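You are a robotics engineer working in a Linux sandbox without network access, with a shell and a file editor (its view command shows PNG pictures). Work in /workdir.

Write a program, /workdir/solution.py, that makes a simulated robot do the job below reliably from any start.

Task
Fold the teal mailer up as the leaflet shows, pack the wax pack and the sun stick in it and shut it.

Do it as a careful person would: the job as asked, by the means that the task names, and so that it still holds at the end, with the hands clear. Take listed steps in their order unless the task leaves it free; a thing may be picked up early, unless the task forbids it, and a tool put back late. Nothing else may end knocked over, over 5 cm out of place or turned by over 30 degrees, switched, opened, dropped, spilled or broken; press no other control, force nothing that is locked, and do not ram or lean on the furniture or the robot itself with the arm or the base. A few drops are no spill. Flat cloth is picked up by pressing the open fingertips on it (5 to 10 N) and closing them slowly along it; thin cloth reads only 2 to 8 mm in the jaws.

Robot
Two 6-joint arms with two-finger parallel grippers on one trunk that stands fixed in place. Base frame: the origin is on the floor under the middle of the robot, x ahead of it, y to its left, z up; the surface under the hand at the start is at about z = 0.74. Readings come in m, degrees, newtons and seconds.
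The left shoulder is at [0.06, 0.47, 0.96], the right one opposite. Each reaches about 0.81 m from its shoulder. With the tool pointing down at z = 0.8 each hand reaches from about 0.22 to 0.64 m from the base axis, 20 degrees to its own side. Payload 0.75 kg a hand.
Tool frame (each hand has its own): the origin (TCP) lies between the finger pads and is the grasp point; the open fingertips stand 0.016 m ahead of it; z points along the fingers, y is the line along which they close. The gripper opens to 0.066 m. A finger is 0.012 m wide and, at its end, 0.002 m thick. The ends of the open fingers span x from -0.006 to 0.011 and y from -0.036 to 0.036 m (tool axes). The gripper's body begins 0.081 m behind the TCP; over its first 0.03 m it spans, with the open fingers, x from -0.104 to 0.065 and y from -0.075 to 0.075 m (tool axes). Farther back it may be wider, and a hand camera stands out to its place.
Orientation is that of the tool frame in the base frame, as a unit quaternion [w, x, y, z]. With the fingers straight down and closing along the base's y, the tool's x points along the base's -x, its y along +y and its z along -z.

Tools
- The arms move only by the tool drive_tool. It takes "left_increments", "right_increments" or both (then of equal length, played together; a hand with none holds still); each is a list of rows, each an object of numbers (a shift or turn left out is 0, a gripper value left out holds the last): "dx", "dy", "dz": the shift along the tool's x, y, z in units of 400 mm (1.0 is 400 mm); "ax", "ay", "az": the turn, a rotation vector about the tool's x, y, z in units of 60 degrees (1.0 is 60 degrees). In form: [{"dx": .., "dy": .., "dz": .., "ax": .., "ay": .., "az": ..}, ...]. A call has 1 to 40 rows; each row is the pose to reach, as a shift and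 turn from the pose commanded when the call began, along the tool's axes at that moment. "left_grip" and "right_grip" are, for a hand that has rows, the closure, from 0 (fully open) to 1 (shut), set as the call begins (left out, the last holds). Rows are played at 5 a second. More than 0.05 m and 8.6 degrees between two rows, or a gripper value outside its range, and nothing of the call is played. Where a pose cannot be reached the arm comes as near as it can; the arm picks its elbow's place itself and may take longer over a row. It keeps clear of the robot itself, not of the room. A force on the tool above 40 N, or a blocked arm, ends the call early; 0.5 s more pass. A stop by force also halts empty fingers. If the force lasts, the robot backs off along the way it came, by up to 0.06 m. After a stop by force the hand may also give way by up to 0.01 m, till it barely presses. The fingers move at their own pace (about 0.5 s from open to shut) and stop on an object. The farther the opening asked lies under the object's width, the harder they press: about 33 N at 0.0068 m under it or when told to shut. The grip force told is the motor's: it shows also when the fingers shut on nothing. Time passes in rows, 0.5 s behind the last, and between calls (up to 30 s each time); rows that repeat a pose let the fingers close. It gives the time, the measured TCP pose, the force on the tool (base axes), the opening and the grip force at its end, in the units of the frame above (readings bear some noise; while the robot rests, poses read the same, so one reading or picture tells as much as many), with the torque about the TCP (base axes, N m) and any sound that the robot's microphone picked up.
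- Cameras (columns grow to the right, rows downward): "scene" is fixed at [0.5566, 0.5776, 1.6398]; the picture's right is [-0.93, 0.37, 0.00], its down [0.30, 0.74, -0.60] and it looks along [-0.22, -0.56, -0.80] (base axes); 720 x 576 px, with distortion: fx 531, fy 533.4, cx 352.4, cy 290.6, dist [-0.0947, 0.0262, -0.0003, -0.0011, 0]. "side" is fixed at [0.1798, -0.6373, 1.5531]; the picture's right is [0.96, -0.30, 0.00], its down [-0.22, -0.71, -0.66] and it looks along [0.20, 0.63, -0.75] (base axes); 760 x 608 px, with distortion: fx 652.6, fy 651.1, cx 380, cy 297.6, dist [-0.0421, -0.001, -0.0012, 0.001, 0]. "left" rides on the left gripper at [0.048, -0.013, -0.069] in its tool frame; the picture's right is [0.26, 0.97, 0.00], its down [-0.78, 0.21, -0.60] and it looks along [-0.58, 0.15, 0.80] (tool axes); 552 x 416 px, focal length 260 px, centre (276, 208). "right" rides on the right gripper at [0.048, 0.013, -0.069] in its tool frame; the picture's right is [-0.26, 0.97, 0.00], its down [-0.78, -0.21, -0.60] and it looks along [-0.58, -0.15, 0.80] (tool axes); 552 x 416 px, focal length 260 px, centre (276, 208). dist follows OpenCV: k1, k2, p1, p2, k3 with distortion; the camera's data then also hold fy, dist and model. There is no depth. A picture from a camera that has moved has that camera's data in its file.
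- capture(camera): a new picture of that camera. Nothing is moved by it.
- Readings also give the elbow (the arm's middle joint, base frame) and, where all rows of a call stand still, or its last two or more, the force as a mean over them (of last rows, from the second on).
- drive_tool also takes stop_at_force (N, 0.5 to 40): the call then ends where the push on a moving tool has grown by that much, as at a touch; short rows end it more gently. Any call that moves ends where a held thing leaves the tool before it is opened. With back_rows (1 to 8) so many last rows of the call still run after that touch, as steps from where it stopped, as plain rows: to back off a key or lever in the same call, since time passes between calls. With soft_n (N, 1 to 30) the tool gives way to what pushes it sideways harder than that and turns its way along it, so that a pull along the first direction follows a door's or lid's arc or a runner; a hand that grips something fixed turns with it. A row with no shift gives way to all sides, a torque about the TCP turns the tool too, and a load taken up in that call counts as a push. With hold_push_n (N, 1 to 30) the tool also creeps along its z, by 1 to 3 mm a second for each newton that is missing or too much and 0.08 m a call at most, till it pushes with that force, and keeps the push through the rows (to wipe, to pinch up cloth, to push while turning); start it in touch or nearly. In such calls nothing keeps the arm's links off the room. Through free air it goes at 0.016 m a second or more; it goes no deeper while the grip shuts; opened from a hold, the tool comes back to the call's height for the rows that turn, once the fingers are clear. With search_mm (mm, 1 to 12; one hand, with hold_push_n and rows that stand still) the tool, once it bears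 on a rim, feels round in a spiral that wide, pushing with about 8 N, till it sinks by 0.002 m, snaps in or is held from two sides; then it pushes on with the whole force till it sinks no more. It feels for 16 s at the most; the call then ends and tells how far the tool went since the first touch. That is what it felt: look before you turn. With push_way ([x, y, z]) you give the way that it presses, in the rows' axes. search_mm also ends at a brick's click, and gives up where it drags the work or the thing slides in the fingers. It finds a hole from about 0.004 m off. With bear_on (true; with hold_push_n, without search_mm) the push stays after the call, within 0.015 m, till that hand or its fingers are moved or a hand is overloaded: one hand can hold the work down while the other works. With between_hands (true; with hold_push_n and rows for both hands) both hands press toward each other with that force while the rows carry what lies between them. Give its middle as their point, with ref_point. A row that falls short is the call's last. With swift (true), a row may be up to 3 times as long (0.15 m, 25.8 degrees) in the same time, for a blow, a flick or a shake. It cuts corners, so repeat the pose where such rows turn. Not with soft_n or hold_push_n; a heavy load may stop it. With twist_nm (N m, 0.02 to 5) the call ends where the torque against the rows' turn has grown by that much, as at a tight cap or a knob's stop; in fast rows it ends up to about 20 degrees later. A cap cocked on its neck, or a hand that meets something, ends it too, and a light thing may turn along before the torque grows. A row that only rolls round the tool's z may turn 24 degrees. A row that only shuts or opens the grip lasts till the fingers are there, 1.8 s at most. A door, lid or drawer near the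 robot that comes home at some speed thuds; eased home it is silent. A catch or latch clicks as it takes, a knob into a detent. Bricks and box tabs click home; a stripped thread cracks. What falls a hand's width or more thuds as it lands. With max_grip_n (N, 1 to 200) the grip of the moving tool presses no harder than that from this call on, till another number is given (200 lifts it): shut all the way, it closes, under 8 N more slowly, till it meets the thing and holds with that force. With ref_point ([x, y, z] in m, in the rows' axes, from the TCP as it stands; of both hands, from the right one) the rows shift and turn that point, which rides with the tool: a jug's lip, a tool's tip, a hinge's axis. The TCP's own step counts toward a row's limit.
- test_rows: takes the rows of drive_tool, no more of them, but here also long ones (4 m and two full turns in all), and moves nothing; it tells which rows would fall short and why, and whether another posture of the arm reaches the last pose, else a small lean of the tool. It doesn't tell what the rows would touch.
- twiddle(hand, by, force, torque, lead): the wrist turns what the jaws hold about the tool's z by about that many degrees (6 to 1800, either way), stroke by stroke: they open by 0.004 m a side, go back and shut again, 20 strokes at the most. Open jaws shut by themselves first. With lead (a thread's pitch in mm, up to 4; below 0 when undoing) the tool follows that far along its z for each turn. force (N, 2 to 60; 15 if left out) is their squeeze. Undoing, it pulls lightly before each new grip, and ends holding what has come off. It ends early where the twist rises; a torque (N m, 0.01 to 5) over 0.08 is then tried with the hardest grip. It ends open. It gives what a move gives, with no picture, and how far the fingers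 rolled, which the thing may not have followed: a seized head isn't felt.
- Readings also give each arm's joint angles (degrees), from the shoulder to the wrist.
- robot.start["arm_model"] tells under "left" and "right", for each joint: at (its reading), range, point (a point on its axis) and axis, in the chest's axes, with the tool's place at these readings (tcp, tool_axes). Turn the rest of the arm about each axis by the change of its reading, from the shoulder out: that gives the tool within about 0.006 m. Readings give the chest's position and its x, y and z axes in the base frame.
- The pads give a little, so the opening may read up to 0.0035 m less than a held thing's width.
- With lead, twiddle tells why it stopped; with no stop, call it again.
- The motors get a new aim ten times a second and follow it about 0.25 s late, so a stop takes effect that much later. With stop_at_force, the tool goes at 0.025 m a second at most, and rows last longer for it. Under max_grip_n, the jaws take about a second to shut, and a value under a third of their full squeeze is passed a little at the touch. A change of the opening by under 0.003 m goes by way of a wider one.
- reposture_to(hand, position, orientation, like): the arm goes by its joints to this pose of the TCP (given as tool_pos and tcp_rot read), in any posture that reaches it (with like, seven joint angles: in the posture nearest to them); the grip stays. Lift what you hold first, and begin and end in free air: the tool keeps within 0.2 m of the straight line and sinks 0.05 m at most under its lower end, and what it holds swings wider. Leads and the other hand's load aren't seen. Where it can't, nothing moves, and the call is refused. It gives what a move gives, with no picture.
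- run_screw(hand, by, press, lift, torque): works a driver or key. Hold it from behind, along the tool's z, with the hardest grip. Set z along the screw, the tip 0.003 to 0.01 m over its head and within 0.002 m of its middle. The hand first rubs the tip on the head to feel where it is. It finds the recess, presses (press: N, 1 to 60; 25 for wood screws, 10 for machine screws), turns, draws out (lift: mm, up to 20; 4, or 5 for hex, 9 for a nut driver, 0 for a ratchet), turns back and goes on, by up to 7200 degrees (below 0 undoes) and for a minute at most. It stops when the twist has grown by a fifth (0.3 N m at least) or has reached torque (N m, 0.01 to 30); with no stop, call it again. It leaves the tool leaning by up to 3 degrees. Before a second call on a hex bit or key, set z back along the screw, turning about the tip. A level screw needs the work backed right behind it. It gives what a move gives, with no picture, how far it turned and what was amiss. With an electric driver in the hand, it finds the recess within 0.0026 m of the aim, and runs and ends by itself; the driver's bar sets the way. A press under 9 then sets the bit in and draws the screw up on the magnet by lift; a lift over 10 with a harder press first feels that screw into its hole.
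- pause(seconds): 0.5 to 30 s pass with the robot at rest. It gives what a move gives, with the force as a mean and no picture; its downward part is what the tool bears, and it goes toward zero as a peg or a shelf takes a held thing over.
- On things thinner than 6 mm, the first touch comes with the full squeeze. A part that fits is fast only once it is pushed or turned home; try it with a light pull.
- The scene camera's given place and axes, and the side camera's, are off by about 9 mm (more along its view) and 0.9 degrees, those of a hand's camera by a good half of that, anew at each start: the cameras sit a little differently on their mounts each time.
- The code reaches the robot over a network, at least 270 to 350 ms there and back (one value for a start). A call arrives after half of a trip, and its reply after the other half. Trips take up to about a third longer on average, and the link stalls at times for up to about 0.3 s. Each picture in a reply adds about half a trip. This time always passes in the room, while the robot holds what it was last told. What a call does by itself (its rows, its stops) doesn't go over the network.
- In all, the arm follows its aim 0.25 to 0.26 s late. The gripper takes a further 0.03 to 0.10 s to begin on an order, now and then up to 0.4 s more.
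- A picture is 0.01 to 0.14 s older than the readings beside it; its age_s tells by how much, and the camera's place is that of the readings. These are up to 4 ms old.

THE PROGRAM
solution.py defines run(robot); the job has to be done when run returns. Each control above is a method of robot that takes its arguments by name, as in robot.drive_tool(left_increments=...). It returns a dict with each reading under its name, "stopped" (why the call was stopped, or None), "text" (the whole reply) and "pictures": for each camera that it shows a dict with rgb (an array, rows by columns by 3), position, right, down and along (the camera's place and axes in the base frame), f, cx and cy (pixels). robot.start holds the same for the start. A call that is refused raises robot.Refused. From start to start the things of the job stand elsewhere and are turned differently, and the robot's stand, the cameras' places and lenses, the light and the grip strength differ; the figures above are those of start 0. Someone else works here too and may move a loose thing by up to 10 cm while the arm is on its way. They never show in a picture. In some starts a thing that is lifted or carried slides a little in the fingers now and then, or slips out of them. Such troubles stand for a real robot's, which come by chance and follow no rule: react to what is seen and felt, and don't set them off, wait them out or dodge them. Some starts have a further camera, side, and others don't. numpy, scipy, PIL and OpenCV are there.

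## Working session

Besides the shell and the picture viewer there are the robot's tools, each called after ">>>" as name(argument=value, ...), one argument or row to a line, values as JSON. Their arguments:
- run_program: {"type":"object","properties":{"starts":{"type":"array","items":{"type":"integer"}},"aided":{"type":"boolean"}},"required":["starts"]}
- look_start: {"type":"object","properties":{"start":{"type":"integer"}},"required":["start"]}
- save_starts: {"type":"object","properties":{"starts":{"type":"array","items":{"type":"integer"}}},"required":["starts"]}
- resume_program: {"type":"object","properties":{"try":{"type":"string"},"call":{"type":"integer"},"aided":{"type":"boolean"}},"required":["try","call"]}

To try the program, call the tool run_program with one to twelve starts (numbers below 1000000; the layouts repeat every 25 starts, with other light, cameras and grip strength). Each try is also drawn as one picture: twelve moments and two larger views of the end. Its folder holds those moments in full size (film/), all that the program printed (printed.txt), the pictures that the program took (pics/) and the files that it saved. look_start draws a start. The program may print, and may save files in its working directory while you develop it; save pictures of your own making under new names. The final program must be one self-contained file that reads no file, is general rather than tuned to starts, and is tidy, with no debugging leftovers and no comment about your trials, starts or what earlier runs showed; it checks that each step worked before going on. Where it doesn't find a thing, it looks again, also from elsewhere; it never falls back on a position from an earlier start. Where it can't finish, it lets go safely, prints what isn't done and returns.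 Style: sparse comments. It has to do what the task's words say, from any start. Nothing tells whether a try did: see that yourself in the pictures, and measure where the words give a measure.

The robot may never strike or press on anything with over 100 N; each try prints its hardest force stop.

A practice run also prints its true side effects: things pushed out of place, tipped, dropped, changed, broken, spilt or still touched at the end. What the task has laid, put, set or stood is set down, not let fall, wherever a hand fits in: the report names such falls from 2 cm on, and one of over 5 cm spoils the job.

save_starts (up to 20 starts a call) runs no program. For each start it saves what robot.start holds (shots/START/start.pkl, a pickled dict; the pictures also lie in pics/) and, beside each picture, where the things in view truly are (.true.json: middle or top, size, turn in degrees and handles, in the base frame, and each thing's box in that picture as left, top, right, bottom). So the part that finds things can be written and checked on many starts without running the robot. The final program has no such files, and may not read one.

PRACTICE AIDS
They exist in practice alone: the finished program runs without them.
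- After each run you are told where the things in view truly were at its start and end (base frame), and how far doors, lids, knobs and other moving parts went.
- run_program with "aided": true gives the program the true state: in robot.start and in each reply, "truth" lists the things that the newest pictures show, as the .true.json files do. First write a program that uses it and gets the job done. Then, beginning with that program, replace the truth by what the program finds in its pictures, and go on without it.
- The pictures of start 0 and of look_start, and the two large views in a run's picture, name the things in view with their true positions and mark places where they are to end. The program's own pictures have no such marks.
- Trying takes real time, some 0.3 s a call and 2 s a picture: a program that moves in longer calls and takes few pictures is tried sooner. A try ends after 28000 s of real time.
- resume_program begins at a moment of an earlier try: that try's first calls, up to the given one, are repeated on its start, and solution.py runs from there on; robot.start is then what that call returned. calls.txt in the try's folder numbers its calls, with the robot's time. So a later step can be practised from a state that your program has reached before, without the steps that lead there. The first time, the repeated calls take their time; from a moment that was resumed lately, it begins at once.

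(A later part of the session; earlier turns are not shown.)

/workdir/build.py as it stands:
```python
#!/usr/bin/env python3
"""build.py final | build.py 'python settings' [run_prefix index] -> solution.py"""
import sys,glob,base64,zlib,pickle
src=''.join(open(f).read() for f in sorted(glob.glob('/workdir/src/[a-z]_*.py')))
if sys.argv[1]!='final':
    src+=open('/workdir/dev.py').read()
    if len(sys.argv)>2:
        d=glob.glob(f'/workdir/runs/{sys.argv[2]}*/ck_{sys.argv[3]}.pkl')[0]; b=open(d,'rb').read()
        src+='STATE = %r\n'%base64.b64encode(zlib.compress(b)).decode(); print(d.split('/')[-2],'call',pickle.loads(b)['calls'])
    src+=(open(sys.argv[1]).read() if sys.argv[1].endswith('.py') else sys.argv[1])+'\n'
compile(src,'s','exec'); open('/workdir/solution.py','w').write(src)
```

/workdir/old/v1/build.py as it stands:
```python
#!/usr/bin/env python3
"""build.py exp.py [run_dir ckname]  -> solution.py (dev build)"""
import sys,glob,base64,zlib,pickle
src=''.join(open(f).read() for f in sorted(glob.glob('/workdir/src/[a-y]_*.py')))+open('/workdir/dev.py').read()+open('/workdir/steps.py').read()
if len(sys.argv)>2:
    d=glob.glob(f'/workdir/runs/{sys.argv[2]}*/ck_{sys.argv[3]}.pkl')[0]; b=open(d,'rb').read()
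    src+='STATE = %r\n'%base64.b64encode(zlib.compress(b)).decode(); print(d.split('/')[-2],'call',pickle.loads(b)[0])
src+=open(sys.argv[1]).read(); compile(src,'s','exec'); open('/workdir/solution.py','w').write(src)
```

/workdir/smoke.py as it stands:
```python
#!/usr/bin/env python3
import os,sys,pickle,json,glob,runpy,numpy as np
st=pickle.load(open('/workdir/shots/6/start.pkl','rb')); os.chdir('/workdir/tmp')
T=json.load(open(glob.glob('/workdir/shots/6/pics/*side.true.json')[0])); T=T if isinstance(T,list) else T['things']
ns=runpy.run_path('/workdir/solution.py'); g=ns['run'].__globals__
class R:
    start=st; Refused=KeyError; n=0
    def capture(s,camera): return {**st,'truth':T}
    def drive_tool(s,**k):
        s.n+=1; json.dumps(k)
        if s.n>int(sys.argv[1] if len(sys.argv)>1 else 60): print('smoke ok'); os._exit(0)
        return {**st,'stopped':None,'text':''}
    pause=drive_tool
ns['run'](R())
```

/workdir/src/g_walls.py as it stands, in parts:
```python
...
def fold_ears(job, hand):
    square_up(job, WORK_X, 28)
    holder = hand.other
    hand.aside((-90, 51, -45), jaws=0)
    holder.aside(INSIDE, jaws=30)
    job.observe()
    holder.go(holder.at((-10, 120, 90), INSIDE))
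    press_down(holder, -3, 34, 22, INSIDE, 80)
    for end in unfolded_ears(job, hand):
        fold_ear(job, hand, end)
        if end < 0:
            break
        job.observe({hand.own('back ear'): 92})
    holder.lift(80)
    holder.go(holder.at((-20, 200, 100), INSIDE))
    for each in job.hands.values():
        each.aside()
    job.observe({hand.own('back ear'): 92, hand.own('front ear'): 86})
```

View /workdir/tmp/m.png

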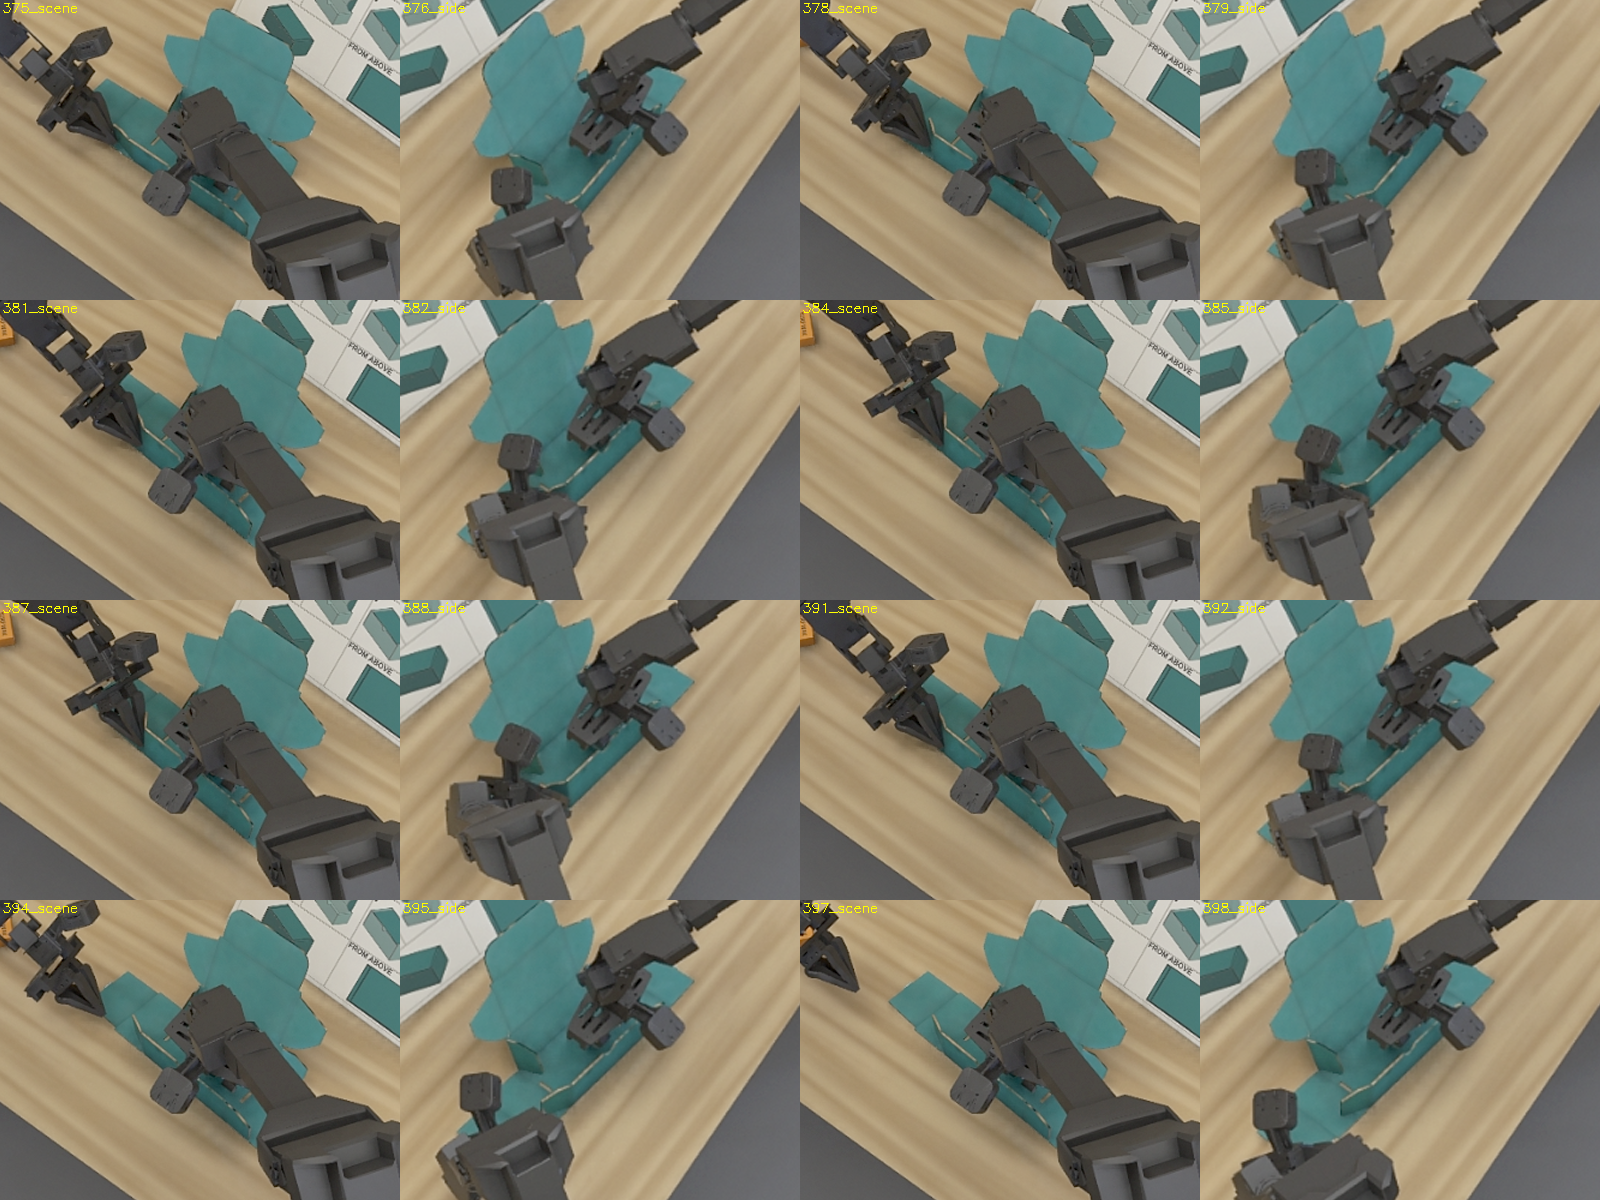

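```bash
cd /workdir; ./build.py 'SPLIT=1; STOP=6; once(); CAMS=["scene"]
_fe=fold_ear
def fold_ear(job,hand,end):
    if end<0: job.folds["front"]=85; WATCH.append("fold_ear")
    _fe(job,hand,end)' 066_start101 5
```

```text
066_start101 call 273
```

>>> resume_program(
  try="066_start101",
  call=273,
  aided=true,
)

```text
start 101: the program ran to its end; ended at 726 s after 64 calls; force stops 0; side effects: none; picture: runs/068_start101/film.png
truly, at the start (base frame, m): teal mailer middle [0.37, -0.109, 0.741], turned 17.0 degrees; wax pack middle [0.444, 0.335, 0.75], turned -148.0 degrees; teal mailer inside top [0.368, -0.105, 0.743], turned 17.0 degrees; sun stick middle [0.438, -0.315, 0.749], turned 163.0 degrees; teal mailer lid middle [0.322, 0.043, 0.741], turned to -0.0 degrees (shut 90.0, open 0.0); teal mailer right lid wing middle [0.413, 0.071, 0.741], turned to 0.0 degrees (shut 90.0, open 0.0); teal mailer tuck flap middle [0.3, 0.115, 0.741], turned to -0.0 degrees (shut 90.0, open 0.0); teal mailer back wall middle [0.346, -0.032, 0.741], turned to -0.0 degrees (shut 90.0, open 0.0); teal mailer right back ear middle [0.443, -0.004, 0.741], turned to 0.0 degrees (shut 90.0, open 0.0); teal mailer left lid wing middle [0.232, 0.015, 0.741], turned to 0.0 degrees (shut 90.0, open 0.0); teal mailer left back ear middle [0.249, -0.064, 0.741], turned to 0.0 degrees (shut 90.0, open 0.0); teal mailer front wall middle [0.393, -0.186, 0.741], turned to 0.0 degrees (shut 90.0, open 0.0); teal mailer right outer wall middle [0.479, -0.075, 0.741], turned to -0.0 degrees (shut 90.0, open 0.0); teal mailer left front ear middle [0.296, -0.215, 0.741], turned to -0.0 degrees (shut 90.0, open 0.0); teal mailer right front ear middle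 [0.49, -0.154, 0.741], turned to -0.0 degrees (shut 90.0, open 0.0); teal mailer right wall top middle [0.513, -0.064, 0.741], turned to -0.0 degrees (shut 90.0, open 0.0)
truly, at the end (base frame, m): teal mailer middle [0.418, 0.003, 0.741], turned -92.0 degrees; wax pack middle [0.44, 0.431, 0.75], turned -129.0 degrees; teal mailer inside top [0.422, 0.002, 0.743], turned -92.0 degrees; sun stick middle [0.44, -0.439, 0.749], turned 130.0 degrees; teal mailer right inner wall middle [0.412, -0.181, 0.742], turned to 0.3 degrees (shut 90.0, open 0.0); teal mailer left inner wall middle [0.425, 0.186, 0.743], turned to 1.2 degrees (shut 90.0, open 0.0); teal mailer right wall top middle [0.413, -0.147, 0.742], turned to 0.8 degrees (shut 90.0, open 0.0); teal mailer left wall top middle [0.424, 0.152, 0.742], turned to 1.2 degrees (shut 90.0, open 0.0); teal mailer right lid wing middle [0.499, -0.095, 0.846], turned to -0.9 degrees (shut 90.0, open 0.0); teal mailer right front ear middle [0.356, -0.097, 0.77], turned to -0.8 degrees (shut 90.0, open 0.0); teal mailer right outer wall middle [0.414, -0.112, 0.742], turned to 0.1 degrees (shut 90.0, open 0.0); teal mailer left lid wing middle [0.505, 0.095, 0.846], turned to 0.8 degrees (shut 90.0, open 0.0); teal mailer left outer wall middle [0.422, 0.117, 0.741], turned to -0.0 degrees (shut 90.0, open 0.0); teal mailer right back ear middle [0.48, -0.1, 0.768], turned to -19.6 degrees (shut 90.0, open 0.0); teal mailer left front ear middle [0.382, 0.08, 0.777], turned to 100.0 degrees (shut 90.0, open 0.0); teal mailer left back ear middle [0.46, 0.076, 0.777], turned to 103.1 degrees (shut 90.0, open 0.0)
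truly, parts that move: teal mailer lid turns from 90 (shut) to 0 (open) degrees: -0 at the start, -0 to 0.4 on the way, 0.3 at the end; teal mailer right lid wing turns from 90 (shut) to 0 (open) degrees: 0 at the start, -0.9 to 0 on the way, -0.9 at the end; teal mailer tuck flap turns from 90 (shut) to 0 (open) degrees: -0 at the start, -0 to 0.3 on the way, 0.3 at the end; teal mailer back wall turns from 90 (shut) to 0 (open) degrees: -0 at the start, -0 to 83.2 on the way, 71.5 at the end; teal mailer right back ear turns from 90 (shut) to 0 (open) degrees: 0 at the start, -20.1 to 0 on the way, -19.6 at the end; teal mailer left lid wing turns from 90 (shut) to 0 (open) degrees: 0 at the start, 0 to 0.8 on the way, 0.8 at the end; teal mailer left back ear turns from 90 (shut) to 0 (open) degrees: 0 at the start, -5.4 to 172 on the way, 103.1 at the end; teal mailer front wall turns from 90 (shut) to 0 (open) degrees: 0 at the start, 0 to 93.2 on the way, 70.3 at the end
calls 337 clock 723.4 F=70 B=72 Lid=0 Tk=2 lo=1 lt=-1 li=2 lfe=100 lbe=103 lw=2 ro=1 rt=-2 ri=0 rfe=1 rbe=-20 rw=-0
```

```bash
cd /workdir; ./lg.py 068_start101 0 99
```

```text
068_start101 =5[273] · F=87 B=83 lbe=-5 rbe=-20 @418,2,-2 · B=72 lfe=10 lbe=103 ri=4 
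 [294] fold_ear l tip [-46.7 197.2 73.8] miss [-1.5 -2.8 1.9] f [ 7. -1. -5.] w 0.0 lfe=-2 
 [296] fold_ear l tip [-74.7 146.9 25.3] miss [-1.6 -3.1 1. ] f [-4. 2. 6.] w 0.0 
 [299] fold_ear l tip [-73.4 113.6 15.6] miss [-1. -1.4 -0.7] f [-1. -0. 3.] w 0.0 
 [301] fold_ear l tip [-56.7 111.3 18.1] miss [-0. -1.7 0.4] f [-6. 4. 3.] w 0.0 lfe=10 
 [303] fold_ear l tip [-47. 109.2 18.7] miss [-1.6 -2.3 0.1] f [-7. 4. 4.] w 0.0 lfe=23 
 [305] fold_ear l tip [-34.5 102.8 19.7] miss [-1.5 -1.5 -0.1] f [-7. 6. 4.] w 0.0 lfe=42 F=93 
 [307] fold_ear l tip [-27.8 91.2 20.1] miss [-3. -1. -0.3] f [-8. 6. 4.] w 0.0 lfe=74 
 [309] fold_ear l tip [-22.7 76.9 21.7] miss [-2.5 -1.8 0.1] f [-6. 6. 4.] w 0.0 lfe=105 
 [311] fold_ear l tip [-27.5 64.6 24.7] miss [-2.7 -3. 0.7] f [-5. 5. 4.] w 0.0 lfe=127 F=81 
 [313] fold_ear l tip [-34.9 58. 25. ] miss [-2.5 -2.9 0.8] f [-5. 5. 5.] w 0.0 lfe=141 F=73 
 [315] fold_ear l tip [-42.2 53.9 23.7] miss [-3.1 -3.1 0.4] f [-5. 5. 4.] w 0.0 lfe=158 
 [317] fold_ear l tip [-45.9 53. 22.2] miss [-3.3 -2.5 -0.1] f [-6. 4. 4.] w 0.0 lfe=167 F=70 
 [320] fold_ear l tip [-41.2 55. 21.8] miss [-4.5 -3.2 -1.9] f [ 8. -4. -6.] w 0.0 lfe=155 
 [322] fold_ear l tip [-29.7 63.3 23.1] miss [-5. -4.3 -0.9] f [ 7. -4. -6.] w 0.0 lfe=127 
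 [324] fold_ear l tip [-23. 77.7 21.1] miss [-2.4 -3.6 0.3] f [ 6. -4. -7.] w 0.0 lfe=100 
 [326] fold_ear l tip [-22.5 148.1 28.9] miss [-1.2 -1.9 0.1] f [ 4. -3. -7.] w 0.0 
 [328] fold_ear l tip [-37.2 198.3 93.2] miss [-0.3 -1.7 0.5] f [ 7. -3. -4.] w 0.0 · ri=0 =6[337]
```

```bash
cd /workdir; sed -i 's/press_down(holder, -3, 34, 22, INSIDE, 80)/press_down(holder, -14, 34, 22, INSIDE, 80)/' src/g_walls.py; ./build.py 'SPLIT=1; STOP=7; once(); CAMS=["scene"]
_fe=fold_ear
def fold_ear(job,hand,end):
    if end<0 and hand.side>0: job.folds["front"]=65; WATCH.append("fold_ear")
    _fe(job,hand,end); WATCH.clear()' 066_start101 5
```

```text
066_start101 call 273
```

>>> resume_program(
  try="066_start101",
  call=273,
  aided=true,
)

```text
start 101: the program ran to its end; ended at 824 s after 102 calls; force stops 0; side effects: none; picture: runs/069_start101/film.png
truly, at the start (base frame, m): teal mailer middle [0.37, -0.109, 0.741], turned 17.0 degrees; wax pack middle [0.444, 0.335, 0.75], turned -148.0 degrees; teal mailer inside top [0.368, -0.105, 0.743], turned 17.0 degrees; sun stick middle [0.438, -0.315, 0.749], turned 163.0 degrees; teal mailer lid middle [0.322, 0.043, 0.741], turned to -0.0 degrees (shut 90.0, open 0.0); teal mailer right lid wing middle [0.413, 0.071, 0.741], turned to 0.0 degrees (shut 90.0, open 0.0); teal mailer tuck flap middle [0.3, 0.115, 0.741], turned to -0.0 degrees (shut 90.0, open 0.0); teal mailer back wall middle [0.346, -0.032, 0.741], turned to -0.0 degrees (shut 90.0, open 0.0); teal mailer right back ear middle [0.443, -0.004, 0.741], turned to 0.0 degrees (shut 90.0, open 0.0); teal mailer left lid wing middle [0.232, 0.015, 0.741], turned to 0.0 degrees (shut 90.0, open 0.0); teal mailer left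 back ear middle [0.249, -0.064, 0.741], turned to 0.0 degrees (shut 90.0, open 0.0); teal mailer front wall middle [0.393, -0.186, 0.741], turned to 0.0 degrees (shut 90.0, open 0.0); teal mailer right outer wall middle [0.479, -0.075, 0.741], turned to -0.0 degrees (shut 90.0, open 0.0); teal mailer left front ear middle [0.296, -0.215, 0.741], turned to -0.0 degrees (shut 90.0, open 0.0); teal mailer right front ear middle [0.49, -0.154, 0.741], turned to -0.0 degrees (shut 90.0, open 0.0); teal mailer right wall top middle [0.513, -0.064, 0.741], turned to -0.0 degrees (shut 90.0, open 0.0)
truly, at the end (base frame, m): teal mailer middle [0.419, 0.004, 0.741], turned -91.0 degrees; wax pack middle [0.44, 0.431, 0.75], turned -129.0 degrees; teal mailer inside top [0.423, 0.004, 0.743], turned -91.0 degrees; sun stick middle [0.44, -0.439, 0.749], turned 130.0 degrees; teal mailer right inner wall middle [0.415, -0.18, 0.742], turned to 0.3 degrees (shut 90.0, open 0.0); teal mailer left inner wall middle [0.422, 0.188, 0.743], turned to 1.1 degrees (shut 90.0, open 0.0); teal mailer left wall top middle [0.422, 0.154, 0.742], turned to 1.1 degrees (shut 90.0, open 0.0); teal mailer right wall top middle [0.416, -0.146, 0.742], turned to 0.7 degrees (shut 90.0, open 0.0); teal mailer right lid wing middle [0.506, -0.093, 0.844], turned to -0.8 degrees (shut 90.0, open 0.0); teal mailer left lid wing middle [0.509, 0.097, 0.844], turned to 0.7 degrees (shut 90.0, open 0.0); teal mailer left outer wall middle [0.421, 0.119, 0.741], turned to -0.0 degrees (shut 90.0, open 0.0); teal mailer left front ear middle [0.383, 0.082, 0.776], turned to 96.8 degrees (shut 90.0, open 0.0); teal mailer right outer wall middle [0.416, -0.111, 0.742], turned to 0.1 degrees (shut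 90.0, open 0.0); teal mailer right front ear middle [0.379, -0.074, 0.777], turned to 93.5 degrees (shut 90.0, open 0.0); teal mailer left back ear middle [0.461, 0.078, 0.777], turned to 103.0 degrees (shut 90.0, open 0.0); teal mailer right back ear middle [0.457, -0.074, 0.777], turned to 98.5 degrees (shut 90.0, open 0.0)
truly, parts that move: teal mailer lid turns from 90 (shut) to 0 (open) degrees: -0 at the start, -0 to 0.4 on the way, 0.3 at the end; teal mailer right lid wing turns from 90 (shut) to 0 (open) degrees: 0 at the start, -0.9 to 0 on the way, -0.8 at the end; teal mailer tuck flap turns from 90 (shut) to 0 (open) degrees: -0 at the start, -0 to 0.3 on the way, 0.3 at the end; teal mailer back wall turns from 90 (shut) to 0 (open) degrees: -0 at the start, -0 to 83.2 on the way, 68.6 at the end; teal mailer right back ear turns from 90 (shut) to 0 (open) degrees: 0 at the start, -21.2 to 165 on the way, 98.5 at the end; teal mailer left lid wing turns from 90 (shut) to 0 (open) degrees: 0 at the start, 0 to 0.8 on the way, 0.7 at the end; teal mailer left back ear turns from 90 (shut) to 0 (open) degrees: 0 at the start, -5.4 to 172 on the way, 103 at the end; teal mailer front wall turns from 90 (shut) to 0 (open) degrees: 0 at the start, 0 to 84.8 on the way, 72.5 at the end
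calls 375 clock 821.9 F=72 B=67 Lid=1 Tk=1 lo=2 lt=-2 li=2 lfe=99 lbe=103 lw=2 ro=1 rt=-3 ri=0 rfe=94 rbe=98 rw=-0
```

```bash
cd /workdir; ./lg.py 069_start101 0 99
```

```text
069_start101 =5[273] · F=87 B=83 lbe=-5 rbe=-20 @418,2,-2 · B=71 lbe=103 ri=4 
 [296] fold_ear l tip [-70.4 196.6 70.6] miss [-0.9 -3.4 1.6] f [ 6. -0. -5.] w 0.0 
 [298] fold_ear l tip [-81.5 146.8 17.4] miss [-2. -3.2 1.4] f [-4. 4. 4.] w 0.0 
 [302] fold_ear l tip [-75.7 114.6 15.2] miss [ 0.4 -0.4 -0.8] f [ 5. -4. -6.] w 0.0 
 [304] fold_ear l tip [-61.2 112.1 17.4] miss [ 0.7 -0.9 1.4] f [-5. 3. 6.] w 0.0 lfe=6 
 [306] fold_ear l tip [-52.2 110.8 18.7] miss [-0.6 -0.7 -0.1] f [-7. 4. 3.] w 0.0 lfe=18 
 [308] fold_ear l tip [-44.6 101.6 23.6] miss [-4.3 -2.7 -0.5] f [-6. 6. 4.] w 0.0 lfe=34 
 [310] fold_ear l tip [-35.8 91.2 26.5] miss [-2.9 -0.9 -1.1] f [-7. 7. 3.] w 0.0 lfe=69 
 [312] fold_ear l tip [-30.6 77.3 29.7] miss [-2.3 -1.4 -0.1] f [-6. 6. 3.] w 0.0 lfe=107 
 [314] fold_ear l tip [-32.5 65.2 28.6] miss [-2.2 -2.5 -0.2] f [-6. 5. 4.] w 0.0 lfe=129 F=79 
 [316] fold_ear l tip [-38.3 58.3 26.7] miss [-2.6 -2.6 0.4] f [-5. 5. 4.] w 0.0 lfe=143 F=72 
 [318] fold_ear l tip [-41.7 55.3 23.7] miss [-1.1 -1.7 -0.3] f [-7. 4. 3.] w 0.0 lfe=153 
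 [320] fold_ear l tip [-45.6 54.2 21.7] miss [-1.9 -1.3 -0.8] f [-6. 4. 4.] w 0.0 lfe=163 
 [323] fold_ear l tip [-41.1 56.8 22.5] miss [-2.2 -1.3 -2.3] f [10. -4. -5.] w 0.0 lfe=150 
 [325] fold_ear l tip [-34.9 64.2 27.7] miss [-4.6 -3.4 -1. ] f [ 7. -3. -6.] w 0.0 lfe=128 
 [327] fold_ear l tip [-31.5 78.8 29.8] miss [-2.5 -2.5 0.4] f [ 6. -4. -6.] w 0.0 lfe=99 
 [329] fold_ear l tip [-32.7 147.8 37.5] miss [-0.3 -2.2 0.9] f [ 6. -3. -7.] w 0.0 
 [331] fold_ear l tip [-69.2 197.6 93.4] miss [-0.3 -2.4 2.1] f [ 5. -3. -4.] w 0.0 · ri=0 =6[340] · rbe=98 · B=67 rfe=94 =7[375]
```

```bash
cd /workdir; ./build.py final; cp solution.py old/final_a.py; timeout 300 python3 -u smoke.py 6 2>&1 | tail -5; ./build.py final; wc -l solution.py
```

```text
smoke ok
1784 solution.py
```

>>> run_program(
  starts=[200,203,206,209,212,218,219,220,221,222,223,224],
  aided=false,
)

```text
start 200: the program ran to its end; ended at 1392 s after 634 calls; force stops 0; side effects: none; picture: runs/070_start200/film.png
truly, at the start (base frame, m): teal mailer middle [0.407, 0.059, 0.741], turned -134.0 degrees; wax pack middle [0.388, 0.375, 0.75], turned 141.0 degrees; teal mailer inside top [0.41, 0.056, 0.743], turned -134.0 degrees; sun stick middle [0.346, -0.319, 0.749], turned -11.0 degrees; teal mailer right inner wall middle [0.281, -0.074, 0.741], turned to -0.0 degrees (shut 90.0, open 0.0); teal mailer right wall top middle [0.304, -0.049, 0.741], turned to -0.0 degrees (shut 90.0, open 0.0); teal mailer right back ear middle [0.395, -0.069, 0.741], turned to 0.0 degrees (shut 90.0, open 0.0); teal mailer right outer wall middle [0.328, -0.024, 0.741], turned to -0.0 degrees (shut 90.0, open 0.0); teal mailer left front ear middle [0.42, 0.187, 0.741],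 turned to -0.0 degrees (shut 90.0, open 0.0); teal mailer right lid wing middle [0.457, -0.119, 0.741], turned to 0.0 degrees (shut 90.0, open 0.0); teal mailer front wall middle [0.349, 0.114, 0.741], turned to 0.0 degrees (shut 90.0, open 0.0); teal mailer right front ear middle [0.28, 0.04, 0.741], turned to -0.0 degrees (shut 90.0, open 0.0); teal mailer left outer wall middle [0.487, 0.142, 0.741], turned to -0.0 degrees (shut 90.0, open 0.0); teal mailer left wall top middle [0.511, 0.168, 0.741], turned to -0.0 degrees (shut 90.0, open 0.0); teal mailer back wall middle [0.466, 0.004, 0.741], turned to -0.0 degrees (shut 90.0, open 0.0); teal mailer left inner wall middle [0.534, 0.192, 0.741], turned to -0.0 degrees (shut 90.0, open 0.0)
truly, at the end (base frame, m): teal mailer middle [0.414, -0.022, 0.741], turned -86.0 degrees; teal mailer left wall top middle [0.408, 0.058, 0.804], turned to 93.4 degrees (shut 90.0, open 0.0); teal mailer right wall top middle [0.42, -0.102, 0.804], turned to 92.3 degrees (shut 90.0, open 0.0); teal mailer left outer wall middle [0.408, 0.062, 0.773], turned to 89.6 degrees (shut 90.0, open 0.0); teal mailer right outer wall middle [0.42, -0.105, 0.773], turned to 89.6 degrees (shut 90.0, open 0.0); teal mailer left front ear middle [0.378, 0.056, 0.773], turned to 89.4 degrees (shut 90.0, open 0.0); teal mailer left inner wall middle [0.408, 0.055, 0.773], turned to 85.9 degrees (shut 90.0, open 0.0); teal mailer left lid wing middle [0.411, 0.049, 0.779], turned to 92.5 degrees (shut 90.0, open 0.0); teal mailer right inner wall middle [0.419, -0.098, 0.774], turned to 87.1 degrees (shut 90.0, open 0.0); teal mailer right lid wing middle [0.421, -0.093, 0.779], turned to 89.9 degrees (shut 90.0, open 0.0); teal mailer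 lid middle [0.414, -0.021, 0.802], turned to 91.5 degrees (shut 90.0, open 0.0); teal mailer front wall middle [0.363, -0.025, 0.773], turned to 85.9 degrees (shut 90.0, open 0.0); teal mailer tuck flap middle [0.368, -0.025, 0.772], turned to 88.0 degrees (shut 90.0, open 0.0); teal mailer back wall middle [0.462, -0.018, 0.773], turned to 91.2 degrees (shut 90.0, open 0.0); leaflet middle [0.715, 0.169, 0.873], turned -74.0 degrees
truly, parts that move: teal mailer right inner wall turns from 90 (shut) to 0 (open) degrees: -0 at the start, -0 to 108.9 on the way, 87.1 at the end; teal mailer right wall top turns from 90 (shut) to 0 (open) degrees: -0 at the start, -0 to 99.2 on the way, 92.3 at the end; teal mailer right back ear turns from 90 (shut) to 0 (open) degrees: 0 at the start, -34.2 to 168.3 on the way, 89.4 at the end; teal mailer right outer wall turns from 90 (shut) to 0 (open) degrees: -0 at the start, -0.2 to 90.6 on the way, 89.6 at the end; teal mailer left front ear turns from 90 (shut) to 0 (open) degrees: -0 at the start, -17.2 to 155.9 on the way, 89.4 at the end; teal mailer right lid wing turns from 90 (shut) to 0 (open) degrees: 0 at the start, -0.2 to 172 on the way, 89.9 at the end; teal mailer front wall turns from 90 (shut) to 0 (open) degrees: 0 at the start, 0 to 144.1 on the way, 85.9 at the end; teal mailer right front ear turns from 90 (shut) to 0 (open) degrees: -0 at the start, -16.9 to 165.7 on the way, 89.4 at the end
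The mailer is folded, packed and shut.

start 203: the program ran to its end; ended at 1481 s after 645 calls; force stops 0; side effects: none; picture: runs/070_start203/film.png
truly, at the start (base frame, m): teal mailer middle [0.505, -0.101, 0.741], turned 95.0 degrees; wax pack middle [0.518, 0.278, 0.75], turned 167.0 degrees; teal mailer inside top [0.501, -0.102, 0.743], turned 95.0 degrees; sun stick middle [0.471, -0.398, 0.749], turned 143.0 degrees; teal mailer tuck flap middle [0.272, -0.123, 0.741], turned to -0.0 degrees (shut 90.0, open 0.0); teal mailer lid middle [0.346, -0.116, 0.741], turned to -0.0 degrees (shut 90.0, open 0.0); teal mailer left lid wing middle [0.356, -0.21, 0.741], turned to 0.0 degrees (shut 90.0, open 0.0); teal mailer right lid wing middle [0.338, -0.021, 0.741], turned to 0.0 degrees (shut 90.0, open 0.0); teal mailer back wall middle [0.425, -0.109, 0.741], turned to -0.0 degrees (shut 90.0, open 0.0); teal mailer left back ear middle [0.436, -0.209, 0.741], turned to 0.0 degrees (shut 90.0, open 0.0); teal mailer right back ear middle [0.417, -0.008, 0.741], turned to 0.0 degrees (shut 90.0, open 0.0); teal mailer right inner wall middle [0.488, 0.082, 0.741], turned to -0.0 degrees (shut 90.0, open 0.0); teal mailer left outer wall middle [0.516, -0.216, 0.741], turned to -0.0 degrees (shut 90.0, open 0.0); teal mailer right wall top middle [0.491, 0.048, 0.741], turned to -0.0 degrees (shut 90.0, open 0.0); teal mailer left wall top middle [0.519, -0.25, 0.741], turned to -0.0 degrees (shut 90.0, open 0.0); teal mailer right outer wall middle [0.495, 0.013, 0.741], turned to -0.0 degrees (shut 90.0, open 0.0)
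truly, at the end (base frame, m): teal mailer middle [0.4, -0.006, 0.741], turned -90.0 degrees; teal mailer left wall top middle [0.401, 0.074, 0.804], turned to 90.9 degrees (shut 90.0, open 0.0); teal mailer right wall top middle [0.4, -0.086, 0.805], turned to 90.0 degrees (shut 90.0, open 0.0); teal mailer left outer wall middle [0.401, 0.078, 0.773], turned to 89.6 degrees (shut 90.0, open 0.0); teal mailer right outer wall middle [0.4, -0.089, 0.773], turned to 89.6 degrees (shut 90.0, open 0.0); teal mailer left inner wall middle [0.401, 0.07, 0.774], turned to 88.4 degrees (shut 90.0, open 0.0); teal mailer left lid wing middle [0.402, 0.065, 0.779], turned to 92.4 degrees (shut 90.0, open 0.0); teal mailer right inner wall middle [0.4, -0.082, 0.774], turned to 89.4 degrees (shut 90.0, open 0.0); teal mailer right lid wing middle [0.402, -0.077, 0.779], turned to 92.4 degrees (shut 90.0, open 0.0); teal mailer lid middle [0.4, -0.006, 0.802], turned to 91.5 degrees (shut 90.0, open 0.0); teal mailer front wall middle [0.349, -0.006, 0.773], turned to 86.2 degrees (shut 90.0, open 0.0); teal mailer back wall middle [0.449, -0.006, 0.773], turned to 91.2 degrees (shut 90.0, open 0.0)
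truly, parts that move: teal mailer tuck flap turns from 90 (shut) to 0 (open) degrees: -0 at the start, -0 to 117.7 on the way, 88 at the end; teal mailer lid turns from 90 (shut) to 0 (open) degrees: -0 at the start, -5.1 to 91.6 on the way, 91.5 at the end; teal mailer left lid wing turns from 90 (shut) to 0 (open) degrees: 0 at the start, 0 to 172 on the way, 92.4 at the end; teal mailer right lid wing turns from 90 (shut) to 0 (open) degrees: 0 at the start, -0.8 to 172 on the way, 92.4 at the end; teal mailer back wall turns from 90 (shut) to 0 (open) degrees: -0 at the start, -0.1 to 91.2 on the way, 91.2 at the end; teal mailer left back ear turns from 90 (shut) to 0 (open) degrees: 0 at the start, -30.7 to 169.2 on the way, 89.4 at the end; teal mailer right back ear turns from 90 (shut) to 0 (open) degrees: 0 at the start, -30.7 to 172 on the way, 89.5 at the end; teal mailer right inner wall turns from 90 (shut) to 0 (open) degrees: -0 at the start, -0 to 109.5 on the way, 89.4 at the end
The mailer is folded, packed and shut.

start 206: the program ran to its end; ended at 1516 s after 682 calls; force stops 0; side effects: none; picture: runs/070_start206/film.png
truly, at the start (base frame, m): teal mailer middle [0.37, 0.003, 0.741], turned -113.0 degrees; wax pack middle [0.418, 0.376, 0.75], turned -17.0 degrees; teal mailer inside top [0.373, 0.001, 0.743], turned -113.0 degrees; sun stick middle [0.482, -0.311, 0.749], turned -20.0 degrees; teal mailer right outer wall middle [0.325, -0.103, 0.741], turned to -0.0 degrees (shut 90.0, open 0.0); teal mailer right wall top middle [0.312, -0.135, 0.741], turned to -0.0 degrees (shut 90.0, open 0.0); teal mailer right back ear middle [0.403, -0.121, 0.741], turned to 0.0 degrees (shut 90.0, open 0.0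); teal mailer right inner wall middle [0.298, -0.167, 0.741], turned to -0.0 degrees (shut 90.0, open 0.0); teal mailer right front ear middle [0.258, -0.06, 0.741], turned to -0.0 degrees (shut 90.0, open 0.0); teal mailer back wall middle [0.444, -0.029, 0.741], turned to -0.0 degrees (shut 90.0, open 0.0); teal mailer right lid wing middle [0.479, -0.147, 0.741], turned to 0.0 degrees (shut 90.0, open 0.0); teal mailer front wall middle [0.296, 0.034, 0.741], turned to 0.0 degrees (shut 90.0, open 0.0); teal mailer left front ear middle [0.336, 0.127, 0.741], turned to -0.0 degrees (shut 90.0, open 0.0); teal mailer lid middle [0.517, -0.059, 0.741], turned to -0.0 degrees (shut 90.0, open 0.0); teal mailer left outer wall middle [0.414, 0.109, 0.741], turned to -0.0 degrees (shut 90.0, open 0.0); teal mailer left wall top middle [0.428, 0.141, 0.741], turned to -0.0 degrees (shut 90.0, open 0.0)
truly, at the end (base frame, m): teal mailer middle [0.408, -0.006, 0.741], turned -90.0 degrees; teal mailer left wall top middle [0.408, 0.074, 0.805], turned to 89.5 degrees (shut 90.0, open 0.0); teal mailer right wall top middle [0.407, -0.087, 0.805], turned to 88.5 degrees (shut 90.0, open 0.0); teal mailer left outer wall middle [0.408, 0.077, 0.773], turned to 89.6 degrees (shut 90.0, open 0.0); teal mailer left front ear middle [0.378, 0.074, 0.773], turned to 89.4 degrees (shut 90.0, open 0.0); teal mailer right outer wall middle [0.407, -0.09, 0.773], turned to 89.6 degrees (shut 90.0, open 0.0); teal mailer right front ear middle [0.377, -0.086, 0.773], turned to 89.4 degrees (shut 90.0, open 0.0); teal mailer left inner wall middle [0.408, 0.07, 0.774], turned to 89.8 degrees (shut 90.0, open 0.0); teal mailer right inner wall middle [0.407, -0.083, 0.774], turned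 to 90.8 degrees (shut 90.0, open 0.0); teal mailer right lid wing middle [0.409, -0.078, 0.779], turned to 92.4 degrees (shut 90.0, open 0.0); teal mailer lid middle [0.408, -0.006, 0.802], turned to 91.5 degrees (shut 90.0, open 0.0); teal mailer tuck flap middle [0.361, -0.006, 0.772], turned to 88.0 degrees (shut 90.0, open 0.0); teal mailer front wall middle [0.356, -0.006, 0.773], turned to 85.6 degrees (shut 90.0, open 0.0); teal mailer back wall middle [0.456, -0.007, 0.773], turned to 91.2 degrees (shut 90.0, open 0.0)
truly, parts that move: teal mailer right outer wall turns from 90 (shut) to 0 (open) degrees: -0 at the start, -0.2 to 90.6 on the way, 89.6 at the end; teal mailer right wall top turns from 90 (shut) to 0 (open) degrees: -0 at the start, -0 to 98.9 on the way, 88.5 at the end; teal mailer right back ear turns from 90 (shut) to 0 (open) degrees: 0 at the start, -38.5 to 172 on the way, 89.4 at the end; teal mailer right inner wall turns from 90 (shut) to 0 (open) degrees: -0 at the start, -0 to 107.5 on the way, 90.8 at the end; teal mailer right front ear turns from 90 (shut) to 0 (open) degrees: -0 at the start, -15.4 to 164.1 on the way, 89.4 at the end; teal mailer back wall turns from 90 (shut) to 0 (open) degrees: -0 at the start, -0.1 to 91.2 on the way, 91.2 at the end; teal mailer right lid wing turns from 90 (shut) to 0 (open) degrees: 0 at the start, -1.2 to 172 on the way, 92.4 at the end; teal mailer front wall turns from 90 (shut) to 0 (open) degrees: 0 at the start, 0 to 143.8 on the way, 85.6 at the end
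folding the right side: the side flap stayed flat
The mailer is folded, packed and shut.

start 209: the program ran to its end; ended at 2138 s after 775 calls; force stops 0; side effects: none; picture: runs/070_start209/film.png
truly, at the start (base frame, m): teal mailer middle [0.384, 0.02, 0.741], turned -50.0 degrees; wax pack middle [0.471, 0.31, 0.75], turned 126.0 degrees; teal mailer inside top [0.388, 0.023, 0.743], turned -50.0 degrees; sun stick middle [0.416, -0.298, 0.749], turned 167.0 degrees; teal mailer left wall top middle [0.287, 0.134, 0.741], turned to -0.0 degrees (shut 90.0, open 0.0); teal mailer left inner wall middle [0.265, 0.16, 0.741], turned to -0.0 degrees (shut 90.0, open 0.0); teal mailer left outer wall middle [0.31, 0.108, 0.741], turned to -0.0 degrees (shut 90.0, open 0.0); teal mailer left back ear middle [0.379, 0.148, 0.741], turned to 0.0 degrees (shut 90.0, open 0.0); teal mailer left lid wing middle [0.444, 0.196, 0.741], turned to 0.0 degrees (shut 90.0, open 0.0); teal mailer left front ear middle [0.259, 0.046, 0.741], turned to -0.0 degrees (shut 90.0, open 0.0); teal mailer back wall middle [0.446, 0.072, 0.741], turned to -0.0 degrees (shut 90.0, open 0.0); teal mailer front wall middle [0.324, -0.032, 0.741], turned to 0.0 degrees (shut 90.0, open 0.0); teal mailer right front ear middle [0.39, -0.108, 0.741], turned to -0.0 degrees (shut 90.0, open 0.0); teal mailer lid middle [0.506, 0.124, 0.741], turned to -0.0 degrees (shut 90.0, open 0.0); teal mailer right outer wall middle [0.459, -0.067, 0.741], turned to -0.0 degrees (shut 90.0, open 0.0); teal mailer tuck flap middle [0.563, 0.172, 0.741], turned to -0.0 degrees (shut 90.0, open 0.0)
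truly, at the end (base frame, m): teal mailer middle [0.402, -0.018, 0.741], turned -89.0 degrees; teal mailer left wall top middle [0.4, 0.062, 0.804], turned to 91.8 degrees (shut 90.0, open 0.0); teal mailer right wall top middle [0.403, -0.098, 0.804], turned to 92.0 degrees (shut 90.0, open 0.0); teal mailer left outer wall middle [0.4, 0.066, 0.773], turned to 89.6 degrees (shut 90.0, open 0.0); teal mailer left front ear middle [0.369, 0.062, 0.774], turned to 89.4 degrees (shut 90.0, open 0.0); teal mailer right front ear middle [0.373, -0.099, 0.774], turned to 89.4 degrees (shut 90.0, open 0.0); teal mailer right outer wall middle [0.403, -0.101, 0.773], turned to 89.6 degrees (shut 90.0, open 0.0); teal mailer left inner wall middle [0.4, 0.059, 0.774], turned to 87.6 degrees (shut 90.0, open 0.0); teal mailer left lid wing middle [0.403, 0.053, 0.779], turned to 93.3 degrees (shut 90.0, open 0.0); teal mailer right inner wall middle [0.403, -0.094, 0.774], turned to 87.3 degrees (shut 90.0, open 0.0); teal mailer right lid wing middle [0.406, -0.088, 0.779], turned to 93.6 degrees (shut 90.0, open 0.0); teal mailer lid middle [0.403, -0.018, 0.802], turned to 92.6 degrees (shut 90.0, open 0.0); teal mailer tuck flap middle [0.356, -0.019, 0.772], turned to 86.7 degrees (shut 90.0, open 0.0); teal mailer front wall middle [0.349, -0.019, 0.772], turned to 84.0 degrees (shut 90.0, open 0.0); teal mailer back wall middle [0.451, -0.017, 0.773], turned to 90.1 degrees (shut 90.0, open 0.0); leaflet middle [0.79, 0.153, 0.873], turned -101.0 degrees
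truly, parts that move: teal mailer left wall top turns from 90 (shut) to 0 (open) degrees: -0 at the start, -0 to 92 on the way, 91.8 at the end; teal mailer left inner wall turns from 90 (shut) to 0 (open) degrees: -0 at the start, -0 to 109 on the way, 87.6 at the end; teal mailer left outer wall turns from 90 (shut) to 0 (open) degrees: -0 at the start, -2.5 to 90.6 on the way, 89.6 at the end; teal mailer left back ear turns from 90 (shut) to 0 (open) degrees: 0 at the start, -19 to 161.1 on the way, 89.4 at the end; teal mailer left lid wing turns from 90 (shut) to 0 (open) degrees: 0 at the start, 0 to 172 on the way, 93.3 at the end; teal mailer left front ear turns from 90 (shut) to 0 (open) degrees: -0 at the start, -18.8 to 165 on the way, 89.4 at the end; teal mailer back wall turns from 90 (shut) to 0 (open) degrees: -0 at the start, -0.1 to 91.2 on the way, 90.1 at the end; teal mailer front wall turns from 90 (shut) to 0 (open) degrees: 0 at the start, 0 to 144.5 on the way, 84 at the end
Not done: shutting the lid

start 212: the program ran to its end; ended at 1707 s after 692 calls; force stops 0; side effects: none; picture: runs/070_start212/film.png
truly, at the start (base frame, m): teal mailer middle [0.444, -0.09, 0.741], turned 57.0 degrees; wax pack middle [0.294, 0.273, 0.75], turned 76.0 degrees; teal mailer inside top [0.44, -0.088, 0.743], turned 57.0 degrees; sun stick middle [0.488, -0.32, 0.749], turned -138.0 degrees; teal mailer left outer wall middle [0.381, -0.187, 0.741], turned to -0.0 degrees (shut 90.0, open 0.0); teal mailer left wall top middle [0.362, -0.216, 0.741], turned to -0.0 degrees (shut 90.0, open 0.0); teal mailer left inner wall middle [0.343, -0.244, 0.741], turned to -0.0 degrees (shut 90.0, open 0.0); teal mailer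 left back ear middle [0.322, -0.132, 0.741], turned to 0.0 degrees (shut 90.0, open 0.0); teal mailer left front ear middle [0.454, -0.218, 0.741], turned to -0.0 degrees (shut 90.0, open 0.0); teal mailer right lid wing middle [0.363, 0.076, 0.741], turned to 0.0 degrees (shut 90.0, open 0.0); teal mailer back wall middle [0.376, -0.046, 0.741], turned to -0.0 degrees (shut 90.0, open 0.0); teal mailer lid middle [0.31, -0.003, 0.741], turned to -0.0 degrees (shut 90.0, open 0.0); teal mailer front wall middle [0.511, -0.134, 0.741], turned to 0.0 degrees (shut 90.0, open 0.0); teal mailer tuck flap middle [0.248, 0.038, 0.741], turned to -0.0 degrees (shut 90.0, open 0.0); teal mailer left lid wing middle [0.259, -0.083, 0.741], turned to 0.0 degrees (shut 90.0, open 0.0); teal mailer right back ear middle [0.433, 0.038, 0.741], turned to 0.0 degrees (shut 90.0, open 0.0)
truly, at the end (base frame, m): teal mailer middle [0.394, -0.008, 0.741], turned -96.0 degrees; teal mailer left wall top middle [0.402, 0.072, 0.804], turned to 92.7 degrees (shut 90.0, open 0.0); teal mailer right wall top middle [0.386, -0.088, 0.804], turned to 92.9 degrees (shut 90.0, open 0.0); teal mailer left outer wall middle [0.403, 0.075, 0.773], turned to 89.6 degrees (shut 90.0, open 0.0); teal mailer left inner wall middle [0.402, 0.068, 0.774], turned to 86.7 degrees (shut 90.0, open 0.0); teal mailer right outer wall middle [0.386, -0.091, 0.773], turned to 89.6 degrees (shut 90.0, open 0.0); teal mailer right inner wall middle [0.387, -0.084, 0.774], turned to 86.4 degrees (shut 90.0, open 0.0); teal mailer lid middle [0.395, -0.008, 0.802], turned to 91.5 degrees (shut 90.0, open 0.0); teal mailer front wall middle [0.345, -0.003, 0.773], turned to 88.3 degrees (shut 90.0, open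 0.0); teal mailer back wall middle [0.442, -0.013, 0.773], turned to 91.2 degrees (shut 90.0, open 0.0); leaflet middle [0.791, 0.153, 0.873], turned -88.0 degrees
truly, parts that move: teal mailer left outer wall turns from 90 (shut) to 0 (open) degrees: -0 at the start, -3.2 to 90.4 on the way, 89.6 at the end; teal mailer left wall top turns from 90 (shut) to 0 (open) degrees: -0 at the start, -0.1 to 93.3 on the way, 92.7 at the end; teal mailer left inner wall turns from 90 (shut) to 0 (open) degrees: -0 at the start, -0 to 111.2 on the way, 86.7 at the end; teal mailer left back ear turns from 90 (shut) to 0 (open) degrees: 0 at the start, -33.8 to 170.5 on the way, 89.4 at the end; teal mailer left front ear turns from 90 (shut) to 0 (open) degrees: -0 at the start, -12.8 to 163.7 on the way, 89.4 at the end; teal mailer right lid wing turns from 90 (shut) to 0 (open) degrees: 0 at the start, -1.1 to 172 on the way, 92.4 at the end; teal mailer back wall turns from 90 (shut) to 0 (open) degrees: -0 at the start, -0.1 to 91.2 on the way, 91.2 at the end; teal mailer lid turns from 90 (shut) to 0 (open) degrees: -0 at the start, -5.1 to 91.6 on the way, 91.5 at the end
The mailer is folded, packed and shut.

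start 218: the program ran to its end; ended at 1506 s after 640 calls; force stops 0; side effects: none; picture: runs/070_start218/film.png
truly, at the start (base frame, m): teal mailer middle [0.3, 0.004, 0.741], turned -103.0 degrees; wax pack middle [0.419, 0.232, 0.75], turned -165.0 degrees; teal mailer inside top [0.303, 0.003, 0.743], turned -103.0 degrees; sun stick middle [0.328, -0.272, 0.749], turned -13.0 degrees; teal mailer right lid wing middle [0.433, -0.125, 0.741], turned to 0.0 degrees (shut 90.0, open 0.0); teal mailer right back ear middle [0.353, -0.113, 0.741], turned to 0.0 degrees (shut 90.0, open 0.0); teal mailer right outer wall middle [0.273, -0.108, 0.741], turned to -0.0 degrees (shut 90.0, open 0.0); teal mailer lid middle [0.455, -0.033, 0.741], turned to -0.0 degrees (shut 90.0, open 0.0); teal mailer right wall top middle [0.265, -0.142, 0.741], turned to -0.0 degrees (shut 90.0, open 0.0); teal mailer back wall middle [0.378, -0.015, 0.741], turned to -0.0 degrees (shut 90.0, open 0.0); teal mailer right inner wall middle [0.257, -0.175, 0.741], turned to -0.0 degrees (shut 90.0, open 0.0); teal mailer tuck flap middle [0.528, -0.05, 0.741], turned to -0.0 degrees (shut 90.0, open 0.0); teal mailer right front ear middle [0.199, -0.077, 0.741], turned to -0.0 degrees (shut 90.0, open 0.0); teal mailer left lid wing middle [0.476, 0.06, 0.741], turned to 0.0 degrees (shut 90.0, open 0.0); teal mailer left back ear middle [0.4, 0.084, 0.741], turned to 0.0 degrees (shut 90.0, open 0.0); teal mailer left front ear middle [0.246, 0.121, 0.741], turned to -0.0 degrees (shut 90.0, open 0.0)
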